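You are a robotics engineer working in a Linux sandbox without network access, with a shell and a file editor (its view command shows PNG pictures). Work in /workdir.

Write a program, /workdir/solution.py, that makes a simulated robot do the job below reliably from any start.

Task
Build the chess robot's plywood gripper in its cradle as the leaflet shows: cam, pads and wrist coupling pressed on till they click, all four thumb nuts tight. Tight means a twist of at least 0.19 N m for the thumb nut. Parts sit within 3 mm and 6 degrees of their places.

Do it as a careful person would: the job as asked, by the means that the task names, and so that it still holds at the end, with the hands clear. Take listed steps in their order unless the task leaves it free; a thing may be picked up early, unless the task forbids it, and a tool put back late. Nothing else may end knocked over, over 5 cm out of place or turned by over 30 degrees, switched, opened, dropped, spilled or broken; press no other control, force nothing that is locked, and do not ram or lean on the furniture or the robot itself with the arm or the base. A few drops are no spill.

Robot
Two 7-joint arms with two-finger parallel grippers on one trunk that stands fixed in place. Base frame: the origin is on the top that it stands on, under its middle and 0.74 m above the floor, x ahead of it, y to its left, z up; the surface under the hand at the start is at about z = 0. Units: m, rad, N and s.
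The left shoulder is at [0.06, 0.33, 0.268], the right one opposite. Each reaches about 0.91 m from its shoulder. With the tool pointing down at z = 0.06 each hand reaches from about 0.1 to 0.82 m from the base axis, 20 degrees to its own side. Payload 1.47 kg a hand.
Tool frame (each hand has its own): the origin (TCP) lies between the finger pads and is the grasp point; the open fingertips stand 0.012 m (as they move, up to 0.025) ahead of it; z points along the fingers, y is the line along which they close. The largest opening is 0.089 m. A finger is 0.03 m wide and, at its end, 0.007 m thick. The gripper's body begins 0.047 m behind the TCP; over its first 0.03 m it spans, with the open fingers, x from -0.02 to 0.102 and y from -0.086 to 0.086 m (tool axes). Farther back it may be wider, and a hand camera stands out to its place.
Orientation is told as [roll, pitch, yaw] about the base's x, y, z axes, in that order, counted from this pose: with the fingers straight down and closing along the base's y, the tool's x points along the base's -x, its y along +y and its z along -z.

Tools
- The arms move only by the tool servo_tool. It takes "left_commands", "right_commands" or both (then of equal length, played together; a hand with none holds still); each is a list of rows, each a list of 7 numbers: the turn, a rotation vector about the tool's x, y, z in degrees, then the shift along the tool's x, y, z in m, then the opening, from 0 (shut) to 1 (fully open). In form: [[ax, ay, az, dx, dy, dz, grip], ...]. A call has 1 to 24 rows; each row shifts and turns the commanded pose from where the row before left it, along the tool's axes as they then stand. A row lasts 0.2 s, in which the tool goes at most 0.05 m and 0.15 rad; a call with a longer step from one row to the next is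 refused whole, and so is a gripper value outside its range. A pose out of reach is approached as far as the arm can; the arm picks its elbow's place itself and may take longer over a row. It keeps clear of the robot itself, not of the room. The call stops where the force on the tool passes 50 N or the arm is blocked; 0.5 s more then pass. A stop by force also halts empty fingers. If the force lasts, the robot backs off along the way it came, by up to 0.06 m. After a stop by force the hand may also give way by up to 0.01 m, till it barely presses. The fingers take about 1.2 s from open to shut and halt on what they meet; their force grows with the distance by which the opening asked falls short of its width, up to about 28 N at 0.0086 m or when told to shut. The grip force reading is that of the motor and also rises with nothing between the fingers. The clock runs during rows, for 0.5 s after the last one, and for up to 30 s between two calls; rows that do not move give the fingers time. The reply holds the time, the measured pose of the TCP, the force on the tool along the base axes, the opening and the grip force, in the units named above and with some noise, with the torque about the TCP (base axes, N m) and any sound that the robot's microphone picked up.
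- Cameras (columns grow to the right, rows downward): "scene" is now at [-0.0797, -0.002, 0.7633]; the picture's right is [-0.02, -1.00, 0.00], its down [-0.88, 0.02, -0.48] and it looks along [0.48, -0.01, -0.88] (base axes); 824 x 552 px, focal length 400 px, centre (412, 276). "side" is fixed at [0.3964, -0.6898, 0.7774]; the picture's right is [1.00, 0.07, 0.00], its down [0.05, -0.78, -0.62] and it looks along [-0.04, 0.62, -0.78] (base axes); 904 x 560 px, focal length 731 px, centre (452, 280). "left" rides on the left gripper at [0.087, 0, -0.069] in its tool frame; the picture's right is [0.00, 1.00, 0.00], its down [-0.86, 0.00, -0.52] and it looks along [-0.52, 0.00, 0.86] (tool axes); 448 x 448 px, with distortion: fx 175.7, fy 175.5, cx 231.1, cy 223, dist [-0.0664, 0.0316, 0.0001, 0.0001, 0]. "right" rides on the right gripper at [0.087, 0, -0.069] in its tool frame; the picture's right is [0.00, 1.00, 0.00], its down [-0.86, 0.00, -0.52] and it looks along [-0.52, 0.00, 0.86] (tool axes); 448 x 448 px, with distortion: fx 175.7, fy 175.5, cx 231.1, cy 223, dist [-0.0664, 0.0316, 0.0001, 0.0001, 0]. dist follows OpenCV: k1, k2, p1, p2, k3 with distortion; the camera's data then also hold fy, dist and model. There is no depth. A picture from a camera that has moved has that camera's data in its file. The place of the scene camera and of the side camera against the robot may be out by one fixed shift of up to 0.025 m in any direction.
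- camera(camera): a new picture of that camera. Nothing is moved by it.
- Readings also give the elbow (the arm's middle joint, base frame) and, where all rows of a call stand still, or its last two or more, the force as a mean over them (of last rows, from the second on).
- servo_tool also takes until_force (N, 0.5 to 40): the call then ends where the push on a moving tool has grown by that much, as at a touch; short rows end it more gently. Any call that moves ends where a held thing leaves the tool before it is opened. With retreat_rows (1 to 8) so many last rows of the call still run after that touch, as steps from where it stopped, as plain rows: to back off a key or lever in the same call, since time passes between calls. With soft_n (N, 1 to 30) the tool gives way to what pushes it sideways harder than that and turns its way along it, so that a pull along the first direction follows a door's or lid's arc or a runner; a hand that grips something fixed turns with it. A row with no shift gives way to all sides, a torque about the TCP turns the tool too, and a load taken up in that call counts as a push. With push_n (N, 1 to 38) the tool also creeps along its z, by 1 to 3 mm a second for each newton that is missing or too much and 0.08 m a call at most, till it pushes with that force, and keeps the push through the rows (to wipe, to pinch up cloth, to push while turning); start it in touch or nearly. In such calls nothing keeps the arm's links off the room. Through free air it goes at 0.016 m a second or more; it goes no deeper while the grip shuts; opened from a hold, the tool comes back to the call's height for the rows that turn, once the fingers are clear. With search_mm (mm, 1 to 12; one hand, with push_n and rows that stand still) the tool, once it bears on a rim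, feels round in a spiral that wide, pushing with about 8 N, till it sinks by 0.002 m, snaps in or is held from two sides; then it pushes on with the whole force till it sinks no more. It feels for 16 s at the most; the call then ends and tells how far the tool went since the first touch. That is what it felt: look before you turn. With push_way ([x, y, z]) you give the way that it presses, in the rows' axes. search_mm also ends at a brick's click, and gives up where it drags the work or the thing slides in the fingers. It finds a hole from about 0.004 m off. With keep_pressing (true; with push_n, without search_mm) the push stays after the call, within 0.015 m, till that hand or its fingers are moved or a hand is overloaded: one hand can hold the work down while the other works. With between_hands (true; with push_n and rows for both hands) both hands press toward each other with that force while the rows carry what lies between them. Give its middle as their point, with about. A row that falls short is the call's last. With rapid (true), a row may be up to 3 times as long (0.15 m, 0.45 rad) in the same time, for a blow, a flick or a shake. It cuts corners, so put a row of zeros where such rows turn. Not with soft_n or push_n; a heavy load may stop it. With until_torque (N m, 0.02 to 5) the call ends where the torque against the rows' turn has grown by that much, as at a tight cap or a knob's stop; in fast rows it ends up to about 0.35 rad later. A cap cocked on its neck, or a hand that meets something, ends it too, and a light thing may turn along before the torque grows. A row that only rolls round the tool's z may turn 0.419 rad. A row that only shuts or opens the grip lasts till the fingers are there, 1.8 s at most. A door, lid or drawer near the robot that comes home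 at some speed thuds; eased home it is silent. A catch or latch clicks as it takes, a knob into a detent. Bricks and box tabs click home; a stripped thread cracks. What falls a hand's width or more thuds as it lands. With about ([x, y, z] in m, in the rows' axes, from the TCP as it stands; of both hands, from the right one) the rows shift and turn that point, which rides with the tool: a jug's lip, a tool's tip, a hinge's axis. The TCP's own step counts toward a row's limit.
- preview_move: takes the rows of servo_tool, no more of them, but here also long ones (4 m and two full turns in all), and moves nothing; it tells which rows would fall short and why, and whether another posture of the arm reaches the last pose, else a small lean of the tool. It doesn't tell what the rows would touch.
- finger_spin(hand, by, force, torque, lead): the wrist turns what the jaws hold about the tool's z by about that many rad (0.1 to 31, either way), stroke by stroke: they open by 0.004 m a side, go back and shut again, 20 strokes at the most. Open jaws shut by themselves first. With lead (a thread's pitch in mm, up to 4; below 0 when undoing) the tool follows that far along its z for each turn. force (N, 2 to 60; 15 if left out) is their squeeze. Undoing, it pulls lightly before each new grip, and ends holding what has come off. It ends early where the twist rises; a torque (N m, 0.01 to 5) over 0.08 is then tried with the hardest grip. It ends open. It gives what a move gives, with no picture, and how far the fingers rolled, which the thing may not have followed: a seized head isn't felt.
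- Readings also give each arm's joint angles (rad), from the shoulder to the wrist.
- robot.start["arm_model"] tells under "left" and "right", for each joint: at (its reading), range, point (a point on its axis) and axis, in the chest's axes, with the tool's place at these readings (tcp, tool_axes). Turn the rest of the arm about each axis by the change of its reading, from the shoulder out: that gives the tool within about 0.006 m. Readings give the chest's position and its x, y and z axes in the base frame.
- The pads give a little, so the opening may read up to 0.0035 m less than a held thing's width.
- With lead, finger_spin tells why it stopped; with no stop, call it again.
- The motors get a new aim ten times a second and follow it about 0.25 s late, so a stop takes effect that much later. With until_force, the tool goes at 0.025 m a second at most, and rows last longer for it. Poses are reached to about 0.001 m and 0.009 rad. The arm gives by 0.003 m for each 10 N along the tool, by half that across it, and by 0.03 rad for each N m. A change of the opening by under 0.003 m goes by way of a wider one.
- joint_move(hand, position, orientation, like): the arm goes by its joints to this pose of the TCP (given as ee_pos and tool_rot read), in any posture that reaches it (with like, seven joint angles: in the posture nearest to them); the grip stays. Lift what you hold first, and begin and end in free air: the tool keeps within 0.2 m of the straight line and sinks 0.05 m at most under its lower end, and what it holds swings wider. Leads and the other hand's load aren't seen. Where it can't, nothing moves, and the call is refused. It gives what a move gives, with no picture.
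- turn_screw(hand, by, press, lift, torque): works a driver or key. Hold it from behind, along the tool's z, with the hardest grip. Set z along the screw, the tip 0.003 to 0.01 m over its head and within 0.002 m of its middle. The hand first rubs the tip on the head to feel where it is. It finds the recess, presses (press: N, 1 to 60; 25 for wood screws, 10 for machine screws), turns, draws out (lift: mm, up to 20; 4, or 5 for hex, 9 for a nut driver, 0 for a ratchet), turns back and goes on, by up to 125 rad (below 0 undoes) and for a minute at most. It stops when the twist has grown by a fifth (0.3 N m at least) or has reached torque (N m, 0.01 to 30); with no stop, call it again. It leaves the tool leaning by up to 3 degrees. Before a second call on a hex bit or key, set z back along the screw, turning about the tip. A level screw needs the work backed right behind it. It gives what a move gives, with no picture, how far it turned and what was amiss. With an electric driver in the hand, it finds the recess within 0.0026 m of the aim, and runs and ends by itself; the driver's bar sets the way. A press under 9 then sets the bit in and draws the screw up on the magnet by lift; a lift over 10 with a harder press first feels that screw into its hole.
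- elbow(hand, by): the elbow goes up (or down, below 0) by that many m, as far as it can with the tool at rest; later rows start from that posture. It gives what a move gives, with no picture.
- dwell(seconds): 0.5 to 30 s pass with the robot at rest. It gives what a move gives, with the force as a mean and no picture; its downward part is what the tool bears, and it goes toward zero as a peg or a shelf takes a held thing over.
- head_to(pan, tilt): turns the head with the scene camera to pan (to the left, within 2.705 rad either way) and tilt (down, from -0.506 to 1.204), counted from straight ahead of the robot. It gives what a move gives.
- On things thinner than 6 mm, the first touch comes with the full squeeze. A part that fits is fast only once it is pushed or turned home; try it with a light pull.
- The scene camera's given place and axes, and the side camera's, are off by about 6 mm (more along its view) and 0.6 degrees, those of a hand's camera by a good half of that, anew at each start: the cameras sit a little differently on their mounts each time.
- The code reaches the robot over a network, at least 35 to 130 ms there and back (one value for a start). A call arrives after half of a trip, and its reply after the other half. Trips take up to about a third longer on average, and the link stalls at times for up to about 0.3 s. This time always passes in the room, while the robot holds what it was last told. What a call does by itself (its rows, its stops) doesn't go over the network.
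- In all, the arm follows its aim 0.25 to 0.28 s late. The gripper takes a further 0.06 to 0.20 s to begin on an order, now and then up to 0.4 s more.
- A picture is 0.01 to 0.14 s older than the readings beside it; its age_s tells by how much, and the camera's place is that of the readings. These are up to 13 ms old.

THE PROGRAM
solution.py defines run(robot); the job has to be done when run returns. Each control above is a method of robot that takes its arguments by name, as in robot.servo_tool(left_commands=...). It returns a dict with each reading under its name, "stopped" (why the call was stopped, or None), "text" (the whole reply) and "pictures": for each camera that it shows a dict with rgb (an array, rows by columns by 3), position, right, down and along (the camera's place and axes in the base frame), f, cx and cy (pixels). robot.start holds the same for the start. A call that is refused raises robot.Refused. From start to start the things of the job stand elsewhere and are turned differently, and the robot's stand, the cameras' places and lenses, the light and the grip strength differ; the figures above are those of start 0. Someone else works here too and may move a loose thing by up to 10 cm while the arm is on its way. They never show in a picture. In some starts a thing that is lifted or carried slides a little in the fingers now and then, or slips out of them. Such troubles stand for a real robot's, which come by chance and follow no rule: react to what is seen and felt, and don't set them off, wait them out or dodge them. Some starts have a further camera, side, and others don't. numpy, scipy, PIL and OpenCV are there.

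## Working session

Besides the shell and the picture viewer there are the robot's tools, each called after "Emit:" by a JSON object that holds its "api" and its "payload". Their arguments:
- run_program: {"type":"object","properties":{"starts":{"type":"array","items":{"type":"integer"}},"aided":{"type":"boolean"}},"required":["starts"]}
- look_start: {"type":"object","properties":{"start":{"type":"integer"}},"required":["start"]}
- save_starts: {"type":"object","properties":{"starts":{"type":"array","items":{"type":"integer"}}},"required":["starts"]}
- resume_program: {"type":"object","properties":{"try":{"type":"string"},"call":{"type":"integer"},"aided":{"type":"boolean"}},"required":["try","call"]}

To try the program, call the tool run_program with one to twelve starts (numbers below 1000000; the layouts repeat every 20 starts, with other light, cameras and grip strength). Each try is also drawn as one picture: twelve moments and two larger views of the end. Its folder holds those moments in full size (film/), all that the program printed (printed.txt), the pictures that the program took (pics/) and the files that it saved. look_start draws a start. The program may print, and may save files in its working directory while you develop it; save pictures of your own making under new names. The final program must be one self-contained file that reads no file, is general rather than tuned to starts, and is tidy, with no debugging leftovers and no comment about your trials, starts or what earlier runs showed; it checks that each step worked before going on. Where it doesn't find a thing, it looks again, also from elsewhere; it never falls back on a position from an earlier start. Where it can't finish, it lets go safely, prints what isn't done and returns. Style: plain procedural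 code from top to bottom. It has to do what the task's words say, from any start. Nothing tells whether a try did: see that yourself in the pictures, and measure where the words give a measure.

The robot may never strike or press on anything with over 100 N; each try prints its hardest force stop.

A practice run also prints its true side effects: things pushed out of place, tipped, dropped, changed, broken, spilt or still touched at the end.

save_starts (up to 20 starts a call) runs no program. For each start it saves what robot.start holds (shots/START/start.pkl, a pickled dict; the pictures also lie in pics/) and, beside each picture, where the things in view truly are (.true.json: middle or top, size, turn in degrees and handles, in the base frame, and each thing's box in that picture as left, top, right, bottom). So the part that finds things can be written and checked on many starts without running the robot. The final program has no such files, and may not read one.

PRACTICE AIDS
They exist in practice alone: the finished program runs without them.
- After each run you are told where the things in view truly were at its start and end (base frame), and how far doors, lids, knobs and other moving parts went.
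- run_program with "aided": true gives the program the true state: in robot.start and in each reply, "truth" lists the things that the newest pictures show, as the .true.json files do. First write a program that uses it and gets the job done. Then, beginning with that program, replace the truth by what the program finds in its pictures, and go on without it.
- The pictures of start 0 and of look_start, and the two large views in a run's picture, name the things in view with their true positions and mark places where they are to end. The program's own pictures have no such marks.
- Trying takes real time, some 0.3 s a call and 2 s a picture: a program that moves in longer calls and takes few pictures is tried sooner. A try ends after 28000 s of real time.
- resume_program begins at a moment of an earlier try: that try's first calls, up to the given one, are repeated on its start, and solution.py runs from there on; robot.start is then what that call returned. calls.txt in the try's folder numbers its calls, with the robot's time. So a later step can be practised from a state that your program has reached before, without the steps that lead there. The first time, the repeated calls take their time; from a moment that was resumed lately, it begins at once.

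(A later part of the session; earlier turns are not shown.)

```bash
cd /workdir; ls dev; wc -l dev/p[0-9]*.py
```

```text
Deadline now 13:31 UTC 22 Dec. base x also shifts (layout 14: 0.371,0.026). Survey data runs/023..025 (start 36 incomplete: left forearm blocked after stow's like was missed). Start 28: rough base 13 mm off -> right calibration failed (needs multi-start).
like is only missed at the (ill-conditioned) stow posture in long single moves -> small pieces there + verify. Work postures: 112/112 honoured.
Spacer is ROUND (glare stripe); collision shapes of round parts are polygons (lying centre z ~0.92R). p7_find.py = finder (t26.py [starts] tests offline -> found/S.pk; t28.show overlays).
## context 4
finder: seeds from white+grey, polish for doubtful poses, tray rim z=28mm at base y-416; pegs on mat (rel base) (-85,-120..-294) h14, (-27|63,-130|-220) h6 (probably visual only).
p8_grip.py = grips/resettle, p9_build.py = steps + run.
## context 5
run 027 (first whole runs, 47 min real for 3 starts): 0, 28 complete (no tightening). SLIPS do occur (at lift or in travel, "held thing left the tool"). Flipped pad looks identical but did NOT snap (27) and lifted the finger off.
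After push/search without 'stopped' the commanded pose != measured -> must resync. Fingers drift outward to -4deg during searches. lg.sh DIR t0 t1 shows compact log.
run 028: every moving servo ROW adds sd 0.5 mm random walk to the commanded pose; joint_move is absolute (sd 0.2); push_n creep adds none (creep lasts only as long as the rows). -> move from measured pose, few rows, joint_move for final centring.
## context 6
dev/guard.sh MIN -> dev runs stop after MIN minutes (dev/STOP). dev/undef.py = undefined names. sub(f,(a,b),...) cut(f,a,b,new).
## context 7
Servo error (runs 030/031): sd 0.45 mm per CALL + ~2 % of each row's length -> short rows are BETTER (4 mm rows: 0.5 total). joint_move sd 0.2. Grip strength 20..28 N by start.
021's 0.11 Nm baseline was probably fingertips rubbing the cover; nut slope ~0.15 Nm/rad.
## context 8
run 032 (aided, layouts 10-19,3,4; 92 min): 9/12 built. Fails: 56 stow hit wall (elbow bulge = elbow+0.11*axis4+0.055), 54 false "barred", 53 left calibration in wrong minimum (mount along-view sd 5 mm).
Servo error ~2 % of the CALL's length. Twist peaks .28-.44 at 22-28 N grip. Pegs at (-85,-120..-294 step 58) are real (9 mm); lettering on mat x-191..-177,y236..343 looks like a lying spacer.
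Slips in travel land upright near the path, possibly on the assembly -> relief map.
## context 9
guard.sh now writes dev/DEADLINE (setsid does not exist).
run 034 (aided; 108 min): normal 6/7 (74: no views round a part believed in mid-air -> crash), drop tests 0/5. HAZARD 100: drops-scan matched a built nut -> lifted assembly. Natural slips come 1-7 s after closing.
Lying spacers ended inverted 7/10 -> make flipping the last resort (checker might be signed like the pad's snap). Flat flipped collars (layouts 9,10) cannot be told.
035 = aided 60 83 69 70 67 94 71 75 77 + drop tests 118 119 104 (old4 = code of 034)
DEADLINE
all26.sh
base0.py
cal0.py
calib.pkl
devlib.py
e1.py
e10.py
e11.py
e12.py
e2.py
e3.py
e4.py
e5.py
e6.py
e7.py
e8.py
e9.py
found
geo.py
guard.id
guard.sh
ins.py
lg.sh
m003.npy
m004L.npy
mk.sh
old1
old2
old3
old4
p0_head.py
p1_shape.py
p2_fit.py
p3_kit.py
p4_arm.py
p5_room.py
p6_travel.py
p7_find.py
p8_grip.py
p9_build.py
pads.py
srch.py
sub.py
t1.py
t10.py
t11.py
t12.py
t13.py
t14.py
t15.py
t16.py
t17.py
t18.py
t19.py
t2.py
t20.py
t21.py
t22.py
t23.py
t24.py
t25.py
t26.py
t27.py
t28.py
t29.py
t3.py
t30.py
t31.py
t32.py
t33.py
t34.py
t35.py
t36.py
t4.py
t40.py
t41.py
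t42.py
t43.py
t44.py
t45.py
t46.py
t47.py
t5.py
t50.py
t51.py
t52.py
t53.py
t54.py
t55.py
t56.py
t57.py
t6.py
t60.py
t61.py
t62.py
t63.py
t64.py
t65.py
t66.py
t67.py
t7.py
t70.py
t71.py
t72.py
t73.py
t74.py
t75.py
t76.py
t8.py
t9.py
tw.py
undef.py
x_phys.py
x_util.py
   100 dev/p0_head.py
   111 dev/p1_shape.py
   135 dev/p2_fit.py
    86 dev/p3_kit.py
   158 dev/p4_arm.py
   180 dev/p5_room.py
   230 dev/p6_travel.py
   338 dev/p7_find.py
   331 dev/p8_grip.py
   427 dev/p9_build.py
  2096 total
```

```bash
cd /workdir/dev; cat p0*.py p1*.py p2*.py p3*.py
```

```text
"""Builds the plywood gripper in its cradle, in the leaflet's order.

The hand cameras are calibrated on the base plate.  Every part is found by fitting its edges in
several pictures, stood upright if need be, measured again in the fingers, set on under force
control and looked at afterwards.  Lengths are in metres unless they are multiplied by MM.
"""
import functools
import itertools
import re
import time

import cv2
import numpy as np
from scipy import ndimage
from scipy.spatial.transform import Rotation

MM = 0.001
UP = np.array([0.0, 0.0, 1.0])
HANDS = ("right", "left")
SIDE = {"right": -1, "left": 1}


class Trouble(Exception):
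    """A step did not work out."""


# ---------------------------------------------------------------- poses (4 x 4 matrices)

def frame(position=(0, 0, 0), axes=None):
    pose = np.eye(4)
    pose[:3, 3] = position
    if axes is not None:
        pose[:3, :3] = axes
    return pose


def turn(vector):
    return cv2.Rodrigues(np.asarray(vector, float))[0]


def spin(angle):
    return turn(UP * angle)


def turn_of(axes):
    return Rotation.from_matrix(axes).as_rotvec()


def inverse(pose):
    return frame(-pose[:3, :3].T @ pose[:3, 3], pose[:3, :3].T)


def apply(pose, points):
    return np.asarray(points) @ pose[:3, :3].T + pose[:3, 3]


def shifted(pose, shift):
    return frame(pose[:3, 3] + shift, pose[:3, :3])


def raised(pose, height):
    return shifted(pose, UP * height)


def dot(first, second):
    return np.einsum("...i,...i->...", first, second)


def unit(vectors):
    return vectors / np.sqrt(np.maximum(dot(vectors, vectors), 1e-24))[..., None]


def wrap(angle):
    return (angle + np.pi) % (2 * np.pi) - np.pi


def heading(vector):
    return np.arctan2(vector[1], vector[0])


def tilt_of(pose):
    return np.arccos(np.clip(pose[2, 2], -1, 1))


def aligning(source, target):
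    """The shortest turn that takes one unit vector to another."""
    axis = np.cross(source, target)
    if np.linalg.norm(axis) < 1e-9:
        axis = np.cross(source, [0.6, 0.8, 0.0])
    return turn(unit(axis) * np.arccos(np.clip(source @ target, -1, 1)))


def gap(first, second):
    return np.linalg.norm(first[:3, 3] - second[:3, 3])


def gap_xy(first, second):
    return np.linalg.norm(first[:2, 3] - second[:2, 3])


# ---------------------------------------------------------------- shapes: unions of convex prisms

def prism(outline, low, high, smooth=False):
    """A convex upright prism from sizes in mm; a smooth one has no upright edges."""
    outline = np.array(outline, float) * MM
    along = np.roll(outline, -1, 0) - outline
    if np.sum(outline[:, 0] * along[:, 1] - outline[:, 1] * along[:, 0]) < 0:
        return prism(outline[::-1] / MM, low, high, smooth)
    sides = unit(np.c_[along[:, 1], -along[:, 0], np.zeros(len(along))])
    corners = np.vstack([np.c_[outline, np.full(len(outline), z * MM)] for z in (low, high)])
    return {"outline": outline, "low": low * MM, "high": high * MM, "smooth": smooth, "corners": corners,
            "normals": np.vstack([sides, UP, -UP]),
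            "offsets": np.r_[dot(sides[:, :2], outline), high * MM, -low * MM],
            "middle": corners.mean(0), "radius": np.linalg.norm(corners - corners.mean(0), axis=1).max()}


def box(x0, x1, y0, y1, low, high):
    return prism([(x0, y0), (x1, y0), (x1, y1), (x0, y1)], low, high)


def polygon(radius, count):
    angles = np.arange(count) * 2 * np.pi / count
    return radius * np.c_[np.cos(angles), np.sin(angles)]


def oval(radius_x, radius_y, low, high, at=(0, 0)):
    return prism(polygon(1, 16 if radius_x < 4 else 32) * [radius_x, radius_y] + at, low, high, True)


def disc(radius, low, high, at=(0, 0)):
    return oval(radius, radius, low, high, at)


def bar(start, end, width, low, high):
    along = unit(np.subtract(end, start))
    side = np.array([-along[1], along[0]]) * width / 2
    return prism([start - side, end - side, end + side, start + side], low, high)


def depth_outside(solids, points):
    """Roughly how far each point lies outside the solids; below zero inside."""
    columns = np.reshape(points, (-1, 3)).T
    depths = np.min([(s["normals"] @ columns - s["offsets"][:, None]).max(0) for s in solids], axis=0)
    return depths.reshape(np.shape(points)[:-1])


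def solid_edges(solid, step):
    """Rows of point, direction, normals of the two faces that meet there, outline-only flag."""
    rows = []
    outline, normals = solid["outline"], solid["normals"][:-2]
    for i, (start, end) in enumerate(zip(outline, np.roll(outline, -1, 0))):
        count = max(1, round(np.linalg.norm(end - start) / step))
        along = np.r_[unit(end - start), 0]
        for share in (np.arange(count) + 0.5) / count:
            for z, face in ((solid["low"], -UP), (solid["high"], UP)):
                rows.append(np.r_[start + share * (end - start), z, along, face, normals[i], 0])
        count = max(1, round((solid["high"] - solid["low"]) / step))
        for share in (np.arange(count) + 0.5) / count:
            z = solid["low"] + share * (solid["high"] - solid["low"])
            rows.append(np.r_[start, z, UP, normals[i - 1], normals[i], solid["smooth"]])
    return np.array(rows)


def make_shape(solids, marks=(), step=2 * MM):
    """Edges and surface points of a union of solids.  Marks (holes, labels) show by their rims."""
    wires = [solid_edges(solid, step) for solid in solids]
    edges = np.vstack(wires)
    point, first, second = edges[:, 0:3], edges[:, 6:9], edges[:, 9:12]
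    free_first = depth_outside(solids, point + 0.2 * MM * (first - second)) > 0
    free_second = depth_outside(solids, point + 0.2 * MM * (second - first)) > 0
    free_corner = depth_outside(solids, point + 0.2 * MM * (first + second)) > 0
    edges = edges[(free_first & free_second) | (free_second & ~free_corner) | (edges[:, 12] > 0) & free_corner]
    for mark in marks:
        rim = solid_edges(mark, step)
        rim = rim[np.abs(rim[:, 8]) > 0.5]
        rim[:, 9:12] = rim[:, 6:9]
        edges = np.vstack([edges, rim[np.abs(depth_outside(solids, rim[:, 0:3])) < 0.1 * MM]])
    corners = np.vstack([solid["corners"] for solid in solids])
    middle = (corners.min(0) + corners.max(0)) / 2
    return {"solids": solids, "marks": marks, "wires": [wire[:, 0:3] for wire in wires],
            "corners": corners, "middle": middle, "radius": np.linalg.norm(corners - middle, axis=1).max(), "point": edges[:, 0:3], "along": edges[:, 3:6],
            "first": edges[:, 6:9], "second": edges[:, 9:12], "outline_only": edges[:, 12] > 0}


def gap_between(shape, pose, other, other_pose):
    """Roughly the distance between two shapes; below zero where they overlap."""
    relative = inverse(pose) @ other_pose
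    least = depth_outside(shape["solids"], apply(relative, other["middle"])) - other["radius"]
    if least > 0.03:
        return least
    return min(depth_outside(shape["solids"], apply(relative, other["point"])).min(),
               depth_outside(other["solids"], apply(inverse(relative), shape["point"])).min())


def hidden(solids, points, eye):
    """Which of the points the solids hide from the eye."""
    result = np.zeros(len(points), bool)
    rays = eye - points
    offsets = np.array([solid["middle"] for solid in solids])[:, None] - points
    misses = offsets - np.clip(dot(offsets, rays) / dot(rays, rays), 0, 1)[..., None] * rays
    close = dot(misses, misses) < np.array([[solid["radius"] ** 2] for solid in solids])
    for number in np.flatnonzero(close.any(1)):
        solid, near = solids[number], close[number]
        room = solid["offsets"][:, None] - 0.3 * MM - solid["normals"] @ points[near].T
        rate = solid["normals"] @ rays[near].T + 1e-12
        enter = np.where(rate < 0, room / rate, 0).max(0)
        leave = np.where(rate > 0, room / rate, 1).min(0)
        result[near] |= np.maximum(enter, 0) < np.minimum(leave, 1)
    return result


# ---------------------------------------------------------------- cameras and edge fitting

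MOUNT = {hand: np.zeros(6) for hand in HANDS}  # each camera's shift and turn on its mount


def make_view(hand, picture, tool, opening):
    axes = np.stack([picture["right"], picture["down"], picture["along"]], 1)
    left, _, right = np.linalg.svd(axes)
    return {"hand": hand, "told": frame(picture["position"], left @ right), "tool": tool, "opening": opening,
            "focal": np.array([picture["f"], picture["fy"]]), "centre": np.array([picture["cx"], picture["cy"]]),
            "dist": picture["dist"], "rgb": cv2.GaussianBlur(picture["rgb"].astype(np.float32), (0, 0), 0.6)}


def camera_pose(view):
    mount = MOUNT[view["hand"]]
    return view["told"] @ frame(mount[:3], turn(mount[3:]))


def project(view, points):
    local = apply(inverse(camera_pose(view)), points)
    flat = local[..., :2] / np.maximum(local[..., 2:], 1e-3)
    square = np.minimum(dot(flat, flat), 9)[..., None]
    return flat * (1 + view["dist"][0] * square + view["dist"][1] * square ** 2) * view["focal"] + view["centre"]


def sample(image, pixels):
    """The image's values at an array of fractional pixels; zero outside it."""
    flat = pixels.reshape(-1, 2).astype(np.float32)
    count = len(flat)
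    rows = np.resize(flat, (count // 1024 + 1, 1024, 2))
    values = cv2.remap(image, rows, None, cv2.INTER_LINEAR).reshape((-1,) + image.shape[2:])[:count]
    return values.reshape(pixels.shape[:-1] + image.shape[2:])


def in_sight(view, points, blockers=()):
    """Which points lie in the picture, hidden neither by the gripper nor by the (solids, pose) blockers."""
    pixels = project(view, points)
    seen = np.all((pixels > 5) & (pixels < np.array(view["rgb"].shape[1::-1]) - 6), 1)
    eye = camera_pose(view)[:3, 3]
    for solids, pose in [(finger_outlines(round(view["opening"] / MM)), view["tool"]), *blockers]:
        back = inverse(pose)
        seen[seen] = ~hidden(solids, apply(back, points[seen]), apply(back, eye))
    return seen


def facing_edges(shape, pose, view):
    sight = unit(apply(inverse(pose), camera_pose(view)[:3, 3]) - shape["point"])
    first, second = dot(sight, shape["first"]), dot(sight, shape["second"])
    return np.flatnonzero(np.where(shape["outline_only"], first * second < 0, np.maximum(first, second) > 0.08))


def visible_edges(shape, pose, view, blockers=()):
    index = facing_edges(shape, pose, view)
    return index[in_sight(view, apply(pose, shape["point"][index]), [(shape["solids"], pose), *blockers])]


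def edge_pixels(shape, pose, view, index):
    """Edge points in the base frame, their pixels, their normals in the picture, and their weights."""
    points = apply(pose, shape["point"][index])
    pixels = project(view, points)
    along = project(view, points + MM * shape["along"][index] @ pose[:3, :3].T) - pixels
    weight = np.minimum(np.linalg.norm(along, axis=1), 1)
    return points, pixels, unit(along)[:, ::-1] * [1, -1], weight


def find_edges(view, pixels, normals, reach):
    """Offset along each normal to the likeliest edge within reach pixels, and its clearness (0 to 1)."""
    steps = np.arange(-np.ceil(reach) - 1, np.ceil(reach) + 1.1, 0.5)
    line = pixels[:, None] + steps[:, None] * normals[:, None]
    side = normals[:, None, ::-1] * [0.8, -0.8]
    profile = (sample(view["rgb"], line + side) + sample(view["rgb"], line - side)) / 2
    change = profile[:, 2:] - profile[:, :-2]
    slope = np.sqrt(dot(change, change))
    contrast = slope[:, 1:-1] / (2.0 + profile[:, 2:-2] @ np.full(3, 0.035 / 3))
    before, peak, after = slope[:, :-2], slope[:, 1:-1], slope[:, 2:]
    offsets = steps[2:-2] + 0.25 * np.clip((after - before) / np.maximum(2 * peak - before - after, 1e-6), -1, 1)
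    clearness = np.where((peak >= before) & (peak > after), contrast ** 2 / (1 + contrast ** 2), 0)
    best = np.argmax(clearness * np.exp(-(offsets / reach) ** 2), 1)
    rows = np.arange(len(pixels))
    return offsets[rows, best], clearness[rows, best]


def edge_equations(shape, pose, view, index, reach):
    """Linear equations (rates, offsets, weights) in the shape's shift and turn and then in the mount's."""
    points, pixels, normals, weight = edge_pixels(shape, pose, view, index)
    offsets, clearness = find_edges(view, pixels, normals, reach)
    moved = project(view, points + 1e-5 * np.eye(3)[:, None])
    rate = dot(moved - pixels, normals).T / 1e-5
    camera = camera_pose(view)
    rates = np.c_[rate, np.cross(points - pose[:3, 3], rate), -rate @ camera[:3, :3],
                  -np.cross(points - camera[:3, 3], rate) @ camera[:3, :3]]
    return rates, offsets, weight * clearness ** 2


def robust_step(rates, offsets, weights, reach, spread, so_far):
    """Least squares that ignores stray edges and keeps the whole change within about the spread."""
    step = np.zeros(rates.shape[1])
    for scale in (reach, reach / 2, reach / 3):
        weighted = rates.T * (weights / (1 + ((offsets - rates @ step) / scale) ** 2) ** 2) / reach
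        step = np.linalg.solve(weighted @ rates + np.diag(1 / spread ** 2), weighted @ offsets - so_far / spread ** 2)
    return step


def agreement(shape, pose, views, blockers=(), least=12):
    """The share of the shape's visible edges that the pictures show where they should be."""
    found, total = 0.0, 0.0
    for view in views:
        index = visible_edges(shape, pose, view, blockers)
        if len(index):
            _, pixels, normals, weight = edge_pixels(shape, pose, view, index)
            offsets, clearness = find_edges(view, pixels, normals, 1.5)
            found += np.sum(weight * clearness * np.exp(-(offsets / 0.9) ** 2))
            total += weight.sum()
    return found / max(total, least)


def fit(shape, pose, views, spread, reaches=(4, 3, 2, 1.5, 1.5), blockers=(), calibrate=False):
    """Moves a pose till the shape's edges lie on those of the pictures; spread bounds shift and turn."""
    spread = np.r_[spread, [5 * MM, 5 * MM, 8 * MM], [0.01] * 3] if calibrate else np.array(spread, float)
    change = np.zeros(len(spread))
    for number, reach in enumerate(reaches):
        if number % 2 == 0:
            visible = [(view, visible_edges(shape, pose, view, blockers)) for view in views]
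        equations = [edge_equations(shape, pose, view, index, reach) for view, index in visible if len(index)]
        if not equations:
            break
        rates, offsets, weights = (np.concatenate(column) for column in zip(*equations))
        step = robust_step(rates[:, :len(spread)], offsets, weights, reach, spread, change)
        change += step
        pose = frame(pose[:3, 3] + step[:3], turn(step[3:6]) @ pose[:3, :3])
        if calibrate:
            MOUNT[views[0]["hand"]] += step[6:]
    return pose


# ---------------------------------------------------------------- the kit, in mm

MAT_TOP = 14 * MM
STUDS = [(45, 45), (45, -45), (-45, 45), (-45, -45)]
PIVOTS = [(-20, 24), (-20, -24)]
SHAFT = (20, 0)
FINGER_TIP = (-98, 0)


def plate_shape():
    solids = [box(-58, 58, -58, 58, 0, 9), box(-56, -47, -36, 36, 9, 35), box(-56, -47, -11, 11, 35, 44),
              box(4, 9.3, -16, 16, 9, 15), box(50.7, 56, -16, 16, 9, 15),
              box(9.3, 50.7, 10.7, 16, 9, 15), box(9.3, 50.7, -16, -10.7, 9, 15)]
    return make_shape(solids + [disc(3, 9, 78, at) for at in STUDS] + [disc(3, 9, 56, at) for at in PIVOTS], step=4 * MM)


def cradle_shape():
    solids = [box(-125, -109, -55, 55, 0, 35)]
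    for side in (1, -1):
        solids += [box(58.9 * side, 70.7 * side, -35, 35, 0, 7), box(-35, 35, 58.9 * side, 70.7 * side, 0, 7)]
    return make_shape(solids, step=4 * MM)


def finger_shape(side):
    spine = [(48, 0), (-44, 0), (-72, 13 * side), FINGER_TIP]
    solids = [disc(17, 0, 12), disc(3, 12, 22.5, FINGER_TIP)] + [disc(7, 0, 12, at) for at in spine]
    solids += [bar(start, end, 14.1, 0, 12) for start, end in zip(spine, spine[1:])]
    return make_shape(solids, [disc(6.1, 0, 12)], step=3 * MM)


def ring_shape(radius, height, bore):
    return make_shape([disc(radius, 0, height)], [disc(bore, 0, height)])


SHAPES = {
    "plate": plate_shape(),
    "servo": make_shape([box(-20, 20, -10, 10, 0, 25), disc(7, 25, 26, (-10, 0)), disc(2.9, 26, 34, (-10, 0))],
                        [box(-1.4, 17.2, -8, 8, 24.8, 25)]),
    "cam": make_shape([oval(22, 14, 0, 12)], [disc(3, 0, 12)]),
    "bush": make_shape([disc(10, 0, 26), disc(5.7, 26, 38.5)], [disc(3.3, 0, 38.5)]),
    "left finger": finger_shape(1),
    "right finger": finger_shape(-1),
    "collar": ring_shape(10, 9, 3.5),
    "pad": ring_shape(9, 14, 3.1),
    "spacer": ring_shape(6.9, 49, 3.4),
    "cover": make_shape([box(-58, 58, -58, 58, 0, 6), disc(7, 6, 22.5)], [disc(3.6, 0, 6, at) for at in STUDS], 3 * MM),
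    "nut": make_shape([disc(7, 0, 4), disc(12.8, 4, 13)], [disc(3.1, 0, 13)]),
    "coupling": ring_shape(18, 18, 7),
}
CRADLE = cradle_shape()
BASE = make_shape(SHAPES["plate"]["solids"] + CRADLE["solids"], step=4 * MM)


def tip_reach(opening):
    """How far the fingertips stand ahead of the tool's point."""
    return np.interp(opening, [0, 0.02, 0.04, 0.06, 0.075, 0.089], [24.6, 25, 24.2, 21.5, 17.8, 12.4]) * MM


@functools.cache
def hand_shape(opening_mm):
    """Fingers, body, camera and wrist, the last three with room to spare."""
    half, tip = opening_mm / 2, tip_reach(opening_mm * MM) / MM
    solids = [box(-26, 36, -55, 55, -75, -43), box(-41, 41, -57, 57, -150, -75), box(30, 109, -29, 29, -117, -50),
              prism(polygon(56, 8), -300, -150)]
    for side in (1, -1):
        for width, thick, low, high in ((15, 7, 0, 17), (16, 13, 17, 42), (16, 21, 42, 50), (16, 29, 50, 58),
                                        (16, 38, 58, 66), (14, min(52, 90 - half), 66, 105)):
            solids.append(box(-width, width, half * side, (half + thick) * side, tip - high, tip - low))
    return make_shape(solids, step=8 * MM)


def hand_at(opening):
    return hand_shape(round(float(opening) / MM))


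@functools.cache
def finger_outlines(opening_mm):
    """The gripper as its camera sees it, a little enlarged."""
    half, tip = opening_mm / 2, tip_reach(opening_mm * MM) / MM
    solids = [box(-40, 40, -70, 70, -200, -42)]
    for side in (1, -1):
        for thick, low, high in ((8.5, -1, 15), (15, 15, 38), (26, 38, 50), (45, 50, 105)):
            solids.append(box(-17, 17, (half - 0.7) * side, (half + thick) * side, tip - high, tip - low))
    return solids
```

```bash
cd /workdir/dev; cat p4*.py p5*.py
```

```text
# ---------------------------------------------------------------- the arms

FINGERS_DOWN = np.diag([-1.0, 1.0, -1.0])
WIDEST = 0.089
CAMERA = np.array([0.087, 0, -0.069])  # in the tool frame
ARM = {"robot": None, "reading": None, "grip": {}, "at work": set(HANDS), "held": None,
       "clicked": False, "popped": False}


def reading(hand, name):
    return np.array(ARM["reading"][f"{hand}_{name}"])


def hands_in_turn():
    return sorted(HANDS, key=lambda hand: hand not in ARM["at work"])


def tool_pose(hand):
    axes = Rotation.from_euler("xyz", reading(hand, "tool_rot")).as_matrix() @ FINGERS_DOWN
    return frame(reading(hand, "ee_pos"), axes)


def tool_axes(yaw, lean=0.0):
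    """Fingers down, turned by yaw; a lean above zero raises the camera."""
    return spin(yaw) @ FINGERS_DOWN @ turn([0, lean, 0])


def forward(hand, joints):
    """The tool's pose, and a point and the direction of each joint's axis."""
    start = ARM["robot"].start
    model = start["arm_model"][hand]
    pose, points, axes = frame(start["chest position"]), [], []
    for point, axis, angle in zip(np.array(model["point"]), unit(np.array(model["axis"])), joints - model["at"]):
        points.append(apply(pose, point))
        axes.append(pose[:3, :3] @ axis)
        step = turn(axis * angle)
        pose = pose @ frame(point - step @ point, step)
    return pose @ frame(model["tcp"], np.transpose(model["tool_axes"])), np.array(points), np.array(axes)


def shoulder(hand):
    start = ARM["robot"].start
    return np.add(start["chest position"], start["arm_model"][hand]["point"][0])


def solve_joints(hand, target, swivel, seed=None):
    """Joint angles for a tool pose with the third joint at swivel, or None."""
    side = -SIDE[hand]
    azimuth = heading(target[:3, 3] - shoulder(hand))
    roll = wrap(side * (azimuth - heading(target[:3, 1]) + np.pi / 2) - np.pi)
    joints = np.array([side * azimuth - swivel, 0.0, swivel, 1.9, 0.0, 1.2, roll] if seed is None else seed)
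    joints[2] = swivel
    free = [0, 1, 3, 4, 5, 6]
    for _ in range(25):
        pose, points, axes = forward(hand, joints)
        error = np.r_[target[:3, 3] - pose[:3, 3], 0.3 * cv2.Rodrigues(target[:3, :3] @ pose[:3, :3].T)[0][:, 0]]
        if np.linalg.norm(error) < 3e-4:
            if seed is None:
                joints[6] = wrap(joints[6])
            low, high = np.transpose(ARM["robot"].start["arm_model"][hand]["range"])
            return joints if np.all((joints > low + 0.15) & (joints < high - 0.15)) and abs(joints[5]) > 0.25 else None
        rates = np.vstack([np.cross(axes, pose[:3, 3] - points).T, 0.3 * axes.T])[:, free]
        step = np.linalg.solve(rates.T @ rates + 1e-4 * np.eye(6), rates.T @ error)
        joints[free] += step * min(1, 0.4 / np.abs(step).max())
    return None


def note(reply):
    ARM["reading"] = reply
    heard = reply["text"].partition("heard:")[2].partition("\n")[0]
    for sound in re.findall("snap|click|pop", heard):
        ARM.update(clicked=sound != "pop", popped=ARM["popped"] or sound == "pop")
    if ARM["held"] and "left the tool" in (reply.get("stopped") or ""):
        ARM["held"]["lost"] = True
    return reply


def rows_between(start, end, grip, step):
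    vector = turn_of(start[:3, :3].T @ end[:3, :3])
    shift = end[:3, 3] - start[:3, 3]
    count = max(1, int(np.ceil(max(np.linalg.norm(shift) / step, np.linalg.norm(vector) / 0.14))))
    return [[*np.degrees(vector / count), *((start[:3, :3] @ turn(vector * i / count)).T @ shift / count), grip]
            for i in range(count)]


def still(hand, count):
    return [[0, 0, 0, 0, 0, 0, ARM["grip"][hand]]] * count


def send(hand, rows, **options):
    rows = [[float(value) for value in row] for row in rows]
    return note(ARM["robot"].servo_tool(**{f"{hand}_commands": rows}, **options))


def move(hand, target, step=0.049, rest=0, within=1.0, **options):
    """A straight line in such steps, made good where it does not end within so much; False where it was stopped."""
    for _ in range(2):
        rows = rows_between(tool_pose(hand), target, ARM["grip"][hand], step) + still(hand, rest)
        if any(send(hand, rows[first:first + 24], **options)["stopped"] for first in range(0, len(rows), 24)):
            return False
        if gap(tool_pose(hand), target) < within:
            break
    return True


def move_up(hand, height, **options):
    return move(hand, raised(tool_pose(hand), height), **options)


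def move_joints(hand, tool, like):
    angles = Rotation.from_matrix(tool[:3, :3] @ FINGERS_DOWN).as_euler("xyz")
    reply = note(ARM["robot"].joint_move(hand=hand, position=tool[:3, 3].tolist(), orientation=angles.tolist(),
                                         like=like.tolist()))
    if reply["stopped"]:
        check_hold()
        raise Trouble(f"the {hand} arm was stopped on its way")


def move_exactly(hand, tool):
    """A short move through free air, by the joints, which is the more exact way."""
    try:
        move_joints(hand, tool, reading(hand, "joint angles"))
    except ARM["robot"].Refused:
        move(hand, tool, rest=1)


def push(hand, force, **options):
    """Presses straight down."""
    send(hand, still(hand, 3), push_n=force, push_way=(-tool_pose(hand)[2, :3]).tolist(), **options)
    check_hold()


def set_opening(hand, width):
    ARM["grip"][hand] = float(np.clip(width / WIDEST, 0, 1))
    send(hand, still(hand, 1))
    return float(reading(hand, "opening"))


def is_holding():
    held = ARM["held"]
    return bool(held) and not held["lost"] and reading(held["hand"], "opening") > held["width"] - 5 * MM


def check_hold():
    if ARM["held"] and not is_holding():
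        raise Trouble(f"the {ARM['held']['thing']['kind']} has slipped out")


def held_pose():
    return tool_pose(ARM["held"]["hand"]) @ ARM["held"]["in tool"]


def take_view(hand):
    time.sleep(0.3)
    picture = ARM["robot"].camera(camera=hand)["pictures"][hand]
    return make_view(hand, picture, tool_pose(hand), float(reading(hand, "opening")))


# ---------------------------------------------------------------- the room: mat, base plate, leaflet

ROOM = {
    "base": None,  # the base plate's pose
    "cast": {},  # each camera's colour cast
    "fixed": {},  # the furniture: shape and pose by name
    "relief": np.zeros((1, 1)),  # the assembly's heights
    "felt": [],  # unseen things that the fingers have met
    "barred": [],  # poses that a hand did not get to
    "bare": [],  # places where a part was sought in vain
    "moves": 0,  # how often parts were set down since one was last fitted
}
THINGS = []  # the parts that lie about or sit in the assembly: kind, pose, how sure, and step if built
MAT = make_shape([box(-200, 100, -380, 380, -14, 0)], step=12 * MM)
PALETTE = {  # logarithms of red and of blue over green, counted from the mean of mat and table
    "ground": [(-0.05, -0.175), (0, 0), (0.05, 0.175)],
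    "orange": [(0.9, -0.8), (0.75, -0.52), (1.1, -0.7)],
    "red": [(1.2, -0.08), (0.85, -0.03)],
    "brass": [(0.47, -0.66), (0.5, -1.0), (0.15, -0.7)],
    "blue": [(-0.17, 0.48), (0, 0.41)],
    "wood": [(0.35, -0.26), (0.44, -0.36)],
    "grey": [(0.27, 0), (0.3, -0.07)],
}
COLOURS = [*PALETTE, "white"]


def chroma(rgb):
    logs = np.log(rgb + 4)
    return logs[..., ::2] - logs[..., 1:2]


def grid(low, high, step):
    return np.stack(np.meshgrid(*[np.arange(a, b + 1e-9, step) for a, b in zip(low, high)], indexing="ij"), -1)


def clear_pixels(view, pixels):
    """Which pixels lie in the picture and off the open fingers."""
    across, down = pixels[..., 0], pixels[..., 1]
    between = np.abs(across - view["centre"][0]) < 50
    return (across > 3) & (across < 444) & (down > 3) & (down < np.where(between, 350, 250))


def plan_chroma(views, points):
    """The middling chroma of points over the views; not a number where none shows them."""
    layers = []
    for view in views:
        pixels = project(view, points)
        layers.append(np.where(clear_pixels(view, pixels)[..., None], chroma(sample(view["rgb"], pixels)), np.nan))
    layers = np.sort(layers, axis=0)
    middle = np.sum(~np.isnan(layers), axis=0, keepdims=True) // 2
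    return np.take_along_axis(layers, middle, axis=0)[0]


def largest_patch(mask):
    labels, _ = ndimage.label(mask)
    return labels == np.argmax(np.bincount(labels.ravel(), mask.ravel()))


def find_base(views):
    """The base plate's pose from the green mat that carries its cradle, or None."""
    points = grid((0.08, -0.6, MAT_TOP), (0.7, 0.6, MAT_TOP), 3 * MM)[:, :, 0]
    colours = plan_chroma(views, points)
    green = largest_patch(ndimage.binary_opening(np.all(colours < -0.08, axis=2), iterations=2))
    middle, (long, short), angle = cv2.minAreaRect(points[green][:, :2].astype(np.float32))
    if abs(max(long, short) - 0.76) > 0.05 or abs(min(long, short) - 0.3) > 0.05:
        return None
    yaw = wrap(2 * np.radians(angle + (90 if long > short else 0))) / 2
    pose = frame([*middle, MAT_TOP], spin(yaw)) @ frame([50 * MM, 0, 0])
    return fit(MAT, pose, views, [10 * MM, 10 * MM, 1e-5, 1e-5, 1e-5, 0.02], (10, 8, 6, 4))


def calibrate(views, rough):
    """Finds one camera's place on its mount, and the base plate's pose, from views all round the plate."""
    mount, fits = MOUNT[views[0]["hand"]], []
    spread = [8 * MM, 8 * MM, 1e-5, 1e-5, 1e-5, 0.02]
    for x, y, along in sorted(itertools.product((0, 8, -8, 16, -16), repeat=3), key=np.linalg.norm):
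        mount[:] = [0, 0, along * MM, 0, 0, 0]
        base = fit(BASE, shifted(rough, [x * MM, y * MM, 0]), views, spread, (9, 8, 6, 5, 4, 3), calibrate=True)
        base = fit(BASE, base, views, spread, (3, 2, 1.5, 1.5), calibrate=True)
        fits.append((min(agreement(BASE, base, [view], least=200) for view in views[:4]), base, mount.copy()))
        worst_view, base, best_mount = max(fits, key=lambda entry: entry[0])
        if len(fits) >= 3 and worst_view > 0.55 - 0.0015 * len(fits):
            mount[:] = best_mount
            return base
    raise Trouble("the base plate is not to be made out")


def learn_colours(hand, views):
    """Notes the chroma halfway between mat and table as this hand's camera sees them."""
    mat = apply(ROOM["base"], grid((-0.19, -0.37, 0), (0.09, 0.37, 0), 0.01))
    table = apply(ROOM["base"], grid((-0.28, -0.25, -MAT_TOP), (-0.21, 0.25, -MAT_TOP), 0.01))
    chromas = [np.nanmedian(plan_chroma(views, points.reshape(-1, 3)), axis=0) for points in (mat, table)]
    ROOM["cast"][hand] = np.mean(chromas, 0).astype(np.float32)


@functools.cache
def palette_table():
    """The number of the nearest colour for chromas from -2 to 2 in steps of 0.02."""
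    chromas = grid((-2, -2), (2, 2), 0.02)[:, :, None]
    return np.argmin([dot(chromas - shades, chromas - shades).min(2) for shades in PALETTE.values()], 0)


def sort_colours(views):
    """Gives each view a map with the number of each pixel's colour; grey far brighter than the ground is white."""
    for view in views:
        cells = np.clip((chroma(view["rgb"]) - ROOM["cast"][view["hand"]] + 2.01) / 0.02, 0, 200).astype(int)
        colours = palette_table()[cells[..., 0], cells[..., 1]].astype(np.uint8)
        ground, light = (colours == 0) + np.float32(0.01), view["rgb"][..., 1]
        usual = cv2.blur(light * ground, (41, 41)) / cv2.blur(ground, (41, 41))
        colours[(colours == COLOURS.index("grey")) & (light > 1.2 * usual)] = COLOURS.index("white")
        view["colours"] = colours


def explain(views, shape, pose, colours):
    """Takes the pixels of these colours within a known shape's outline out of the vote."""
    numbers = [COLOURS.index(colour) for colour in colours]
    for view in views:
        outline = np.zeros_like(view["colours"])
        for wire in shape["wires"]:
            points = apply(pose, wire)
            points = points[apply(inverse(camera_pose(view)), points)[:, 2] > 0.02]
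            if len(points):
                hull = cv2.convexHull(np.rint(project(view, points)).astype(np.int32))
                cv2.fillConvexPoly(outline, hull, 1)
                cv2.polylines(outline, [hull], True, 1, 3)
        view["colours"][(outline > 0) & np.isin(view["colours"], numbers)] = len(COLOURS)


def votes(views, points):
    """For each colour of the palette, the share of the near views that show it at each point."""
    flat = points.reshape(-1, 3)
    counts = np.zeros((len(COLOURS) + 1, len(flat)), np.float32)
    for view in views:
        sight = flat - view["told"][:3, 3]
        near = np.flatnonzero(dot(sight, sight) < 0.37 ** 2)
        pixels = np.rint(project(view, flat[near])).astype(int)
        seen = clear_pixels(view, pixels)
        counts[view["colours"][pixels[seen, 1], pixels[seen, 0]], near[seen]] += 1
    return (counts[:-1] / np.maximum(counts[:-1].sum(0), 2.5)).reshape((-1,) + points.shape[:-1])


def share_of(colours, views, points):
    return votes(views, points)[[COLOURS.index(colour) for colour in colours]].sum(0)


def map_relief():
    """Notes, for each mm round the cradle, the height of what a falling part would land on there, pins apart."""
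    cells = apply(ROOM["base"], grid((-0.13, -0.08, 0), (0.08, 0.08, 0), MM)[:, :, 0])
    relief = ROOM["relief"] = np.zeros(cells.shape[:2])
    for shape, pose in [(CRADLE, ROOM["base"]), *((SHAPES[t["kind"]], t["pose"]) for t in THINGS if "step" in t)]:
        points = apply(inverse(pose), cells)
        for solid in shape["solids"]:
            if np.ptp(solid["outline"], axis=0).max() > 8 * MM:
                points[..., 2] = solid["middle"][2]
                under = depth_outside([solid], points) < -1.5 * MM
                relief[under] = np.maximum(relief[under], pose[2, 3] + solid["high"] - MAT_TOP)


def over_trays(points):
    x, y, _ = np.moveaxis(apply(inverse(ROOM["base"]), points), -1, 0)
    return (np.abs(x) < 0.21) & (y < -0.417)


def floor_height(points):
    """The height of assembly, mat, trays or table under the points."""
    x, y, _ = np.moveaxis(apply(inverse(ROOM["base"]), points), -1, 0)
    cells = np.ravel_multi_index(((x / MM + 130.5).astype(int), (y / MM + 80.5).astype(int)), ROOM["relief"].shape, "clip")
    return MAT_TOP * ((np.abs(x + 0.05) < 0.15) & (np.abs(y) < 0.38)) + 28 * MM * over_trays(points) + ROOM["relief"].take(cells)


def find_leaflet(views):
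    """The pose of the middle of the leaflet's foot, behind the mat."""
    points = apply(ROOM["base"], grid((0.102, -0.5, -MAT_TOP), (0.24, 0.5, -MAT_TOP), 2 * MM)[:, :, 0])
    card = largest_patch(ndimage.binary_opening(share_of(COLOURS[1:], views, points) > 0.6, np.ones((15, 25))))
    columns = np.flatnonzero(card.any(0))
    foot = points[card.argmax(0)[columns], columns]
    foot = foot[np.abs(foot[:, 0] - np.median(foot[:, 0])) < 0.025]
    along_x, along_y, x, y = cv2.fitLine(foot[:, :2].astype(np.float32), cv2.DIST_L1, 0, 0.01, 0.001)[:, 0]
    middle = (foot[0, 1] + foot[-1, 1]) / 2
    return frame([x + (middle - y) * along_x / along_y, middle, 0], spin(-np.arctan(along_x / along_y)))
```

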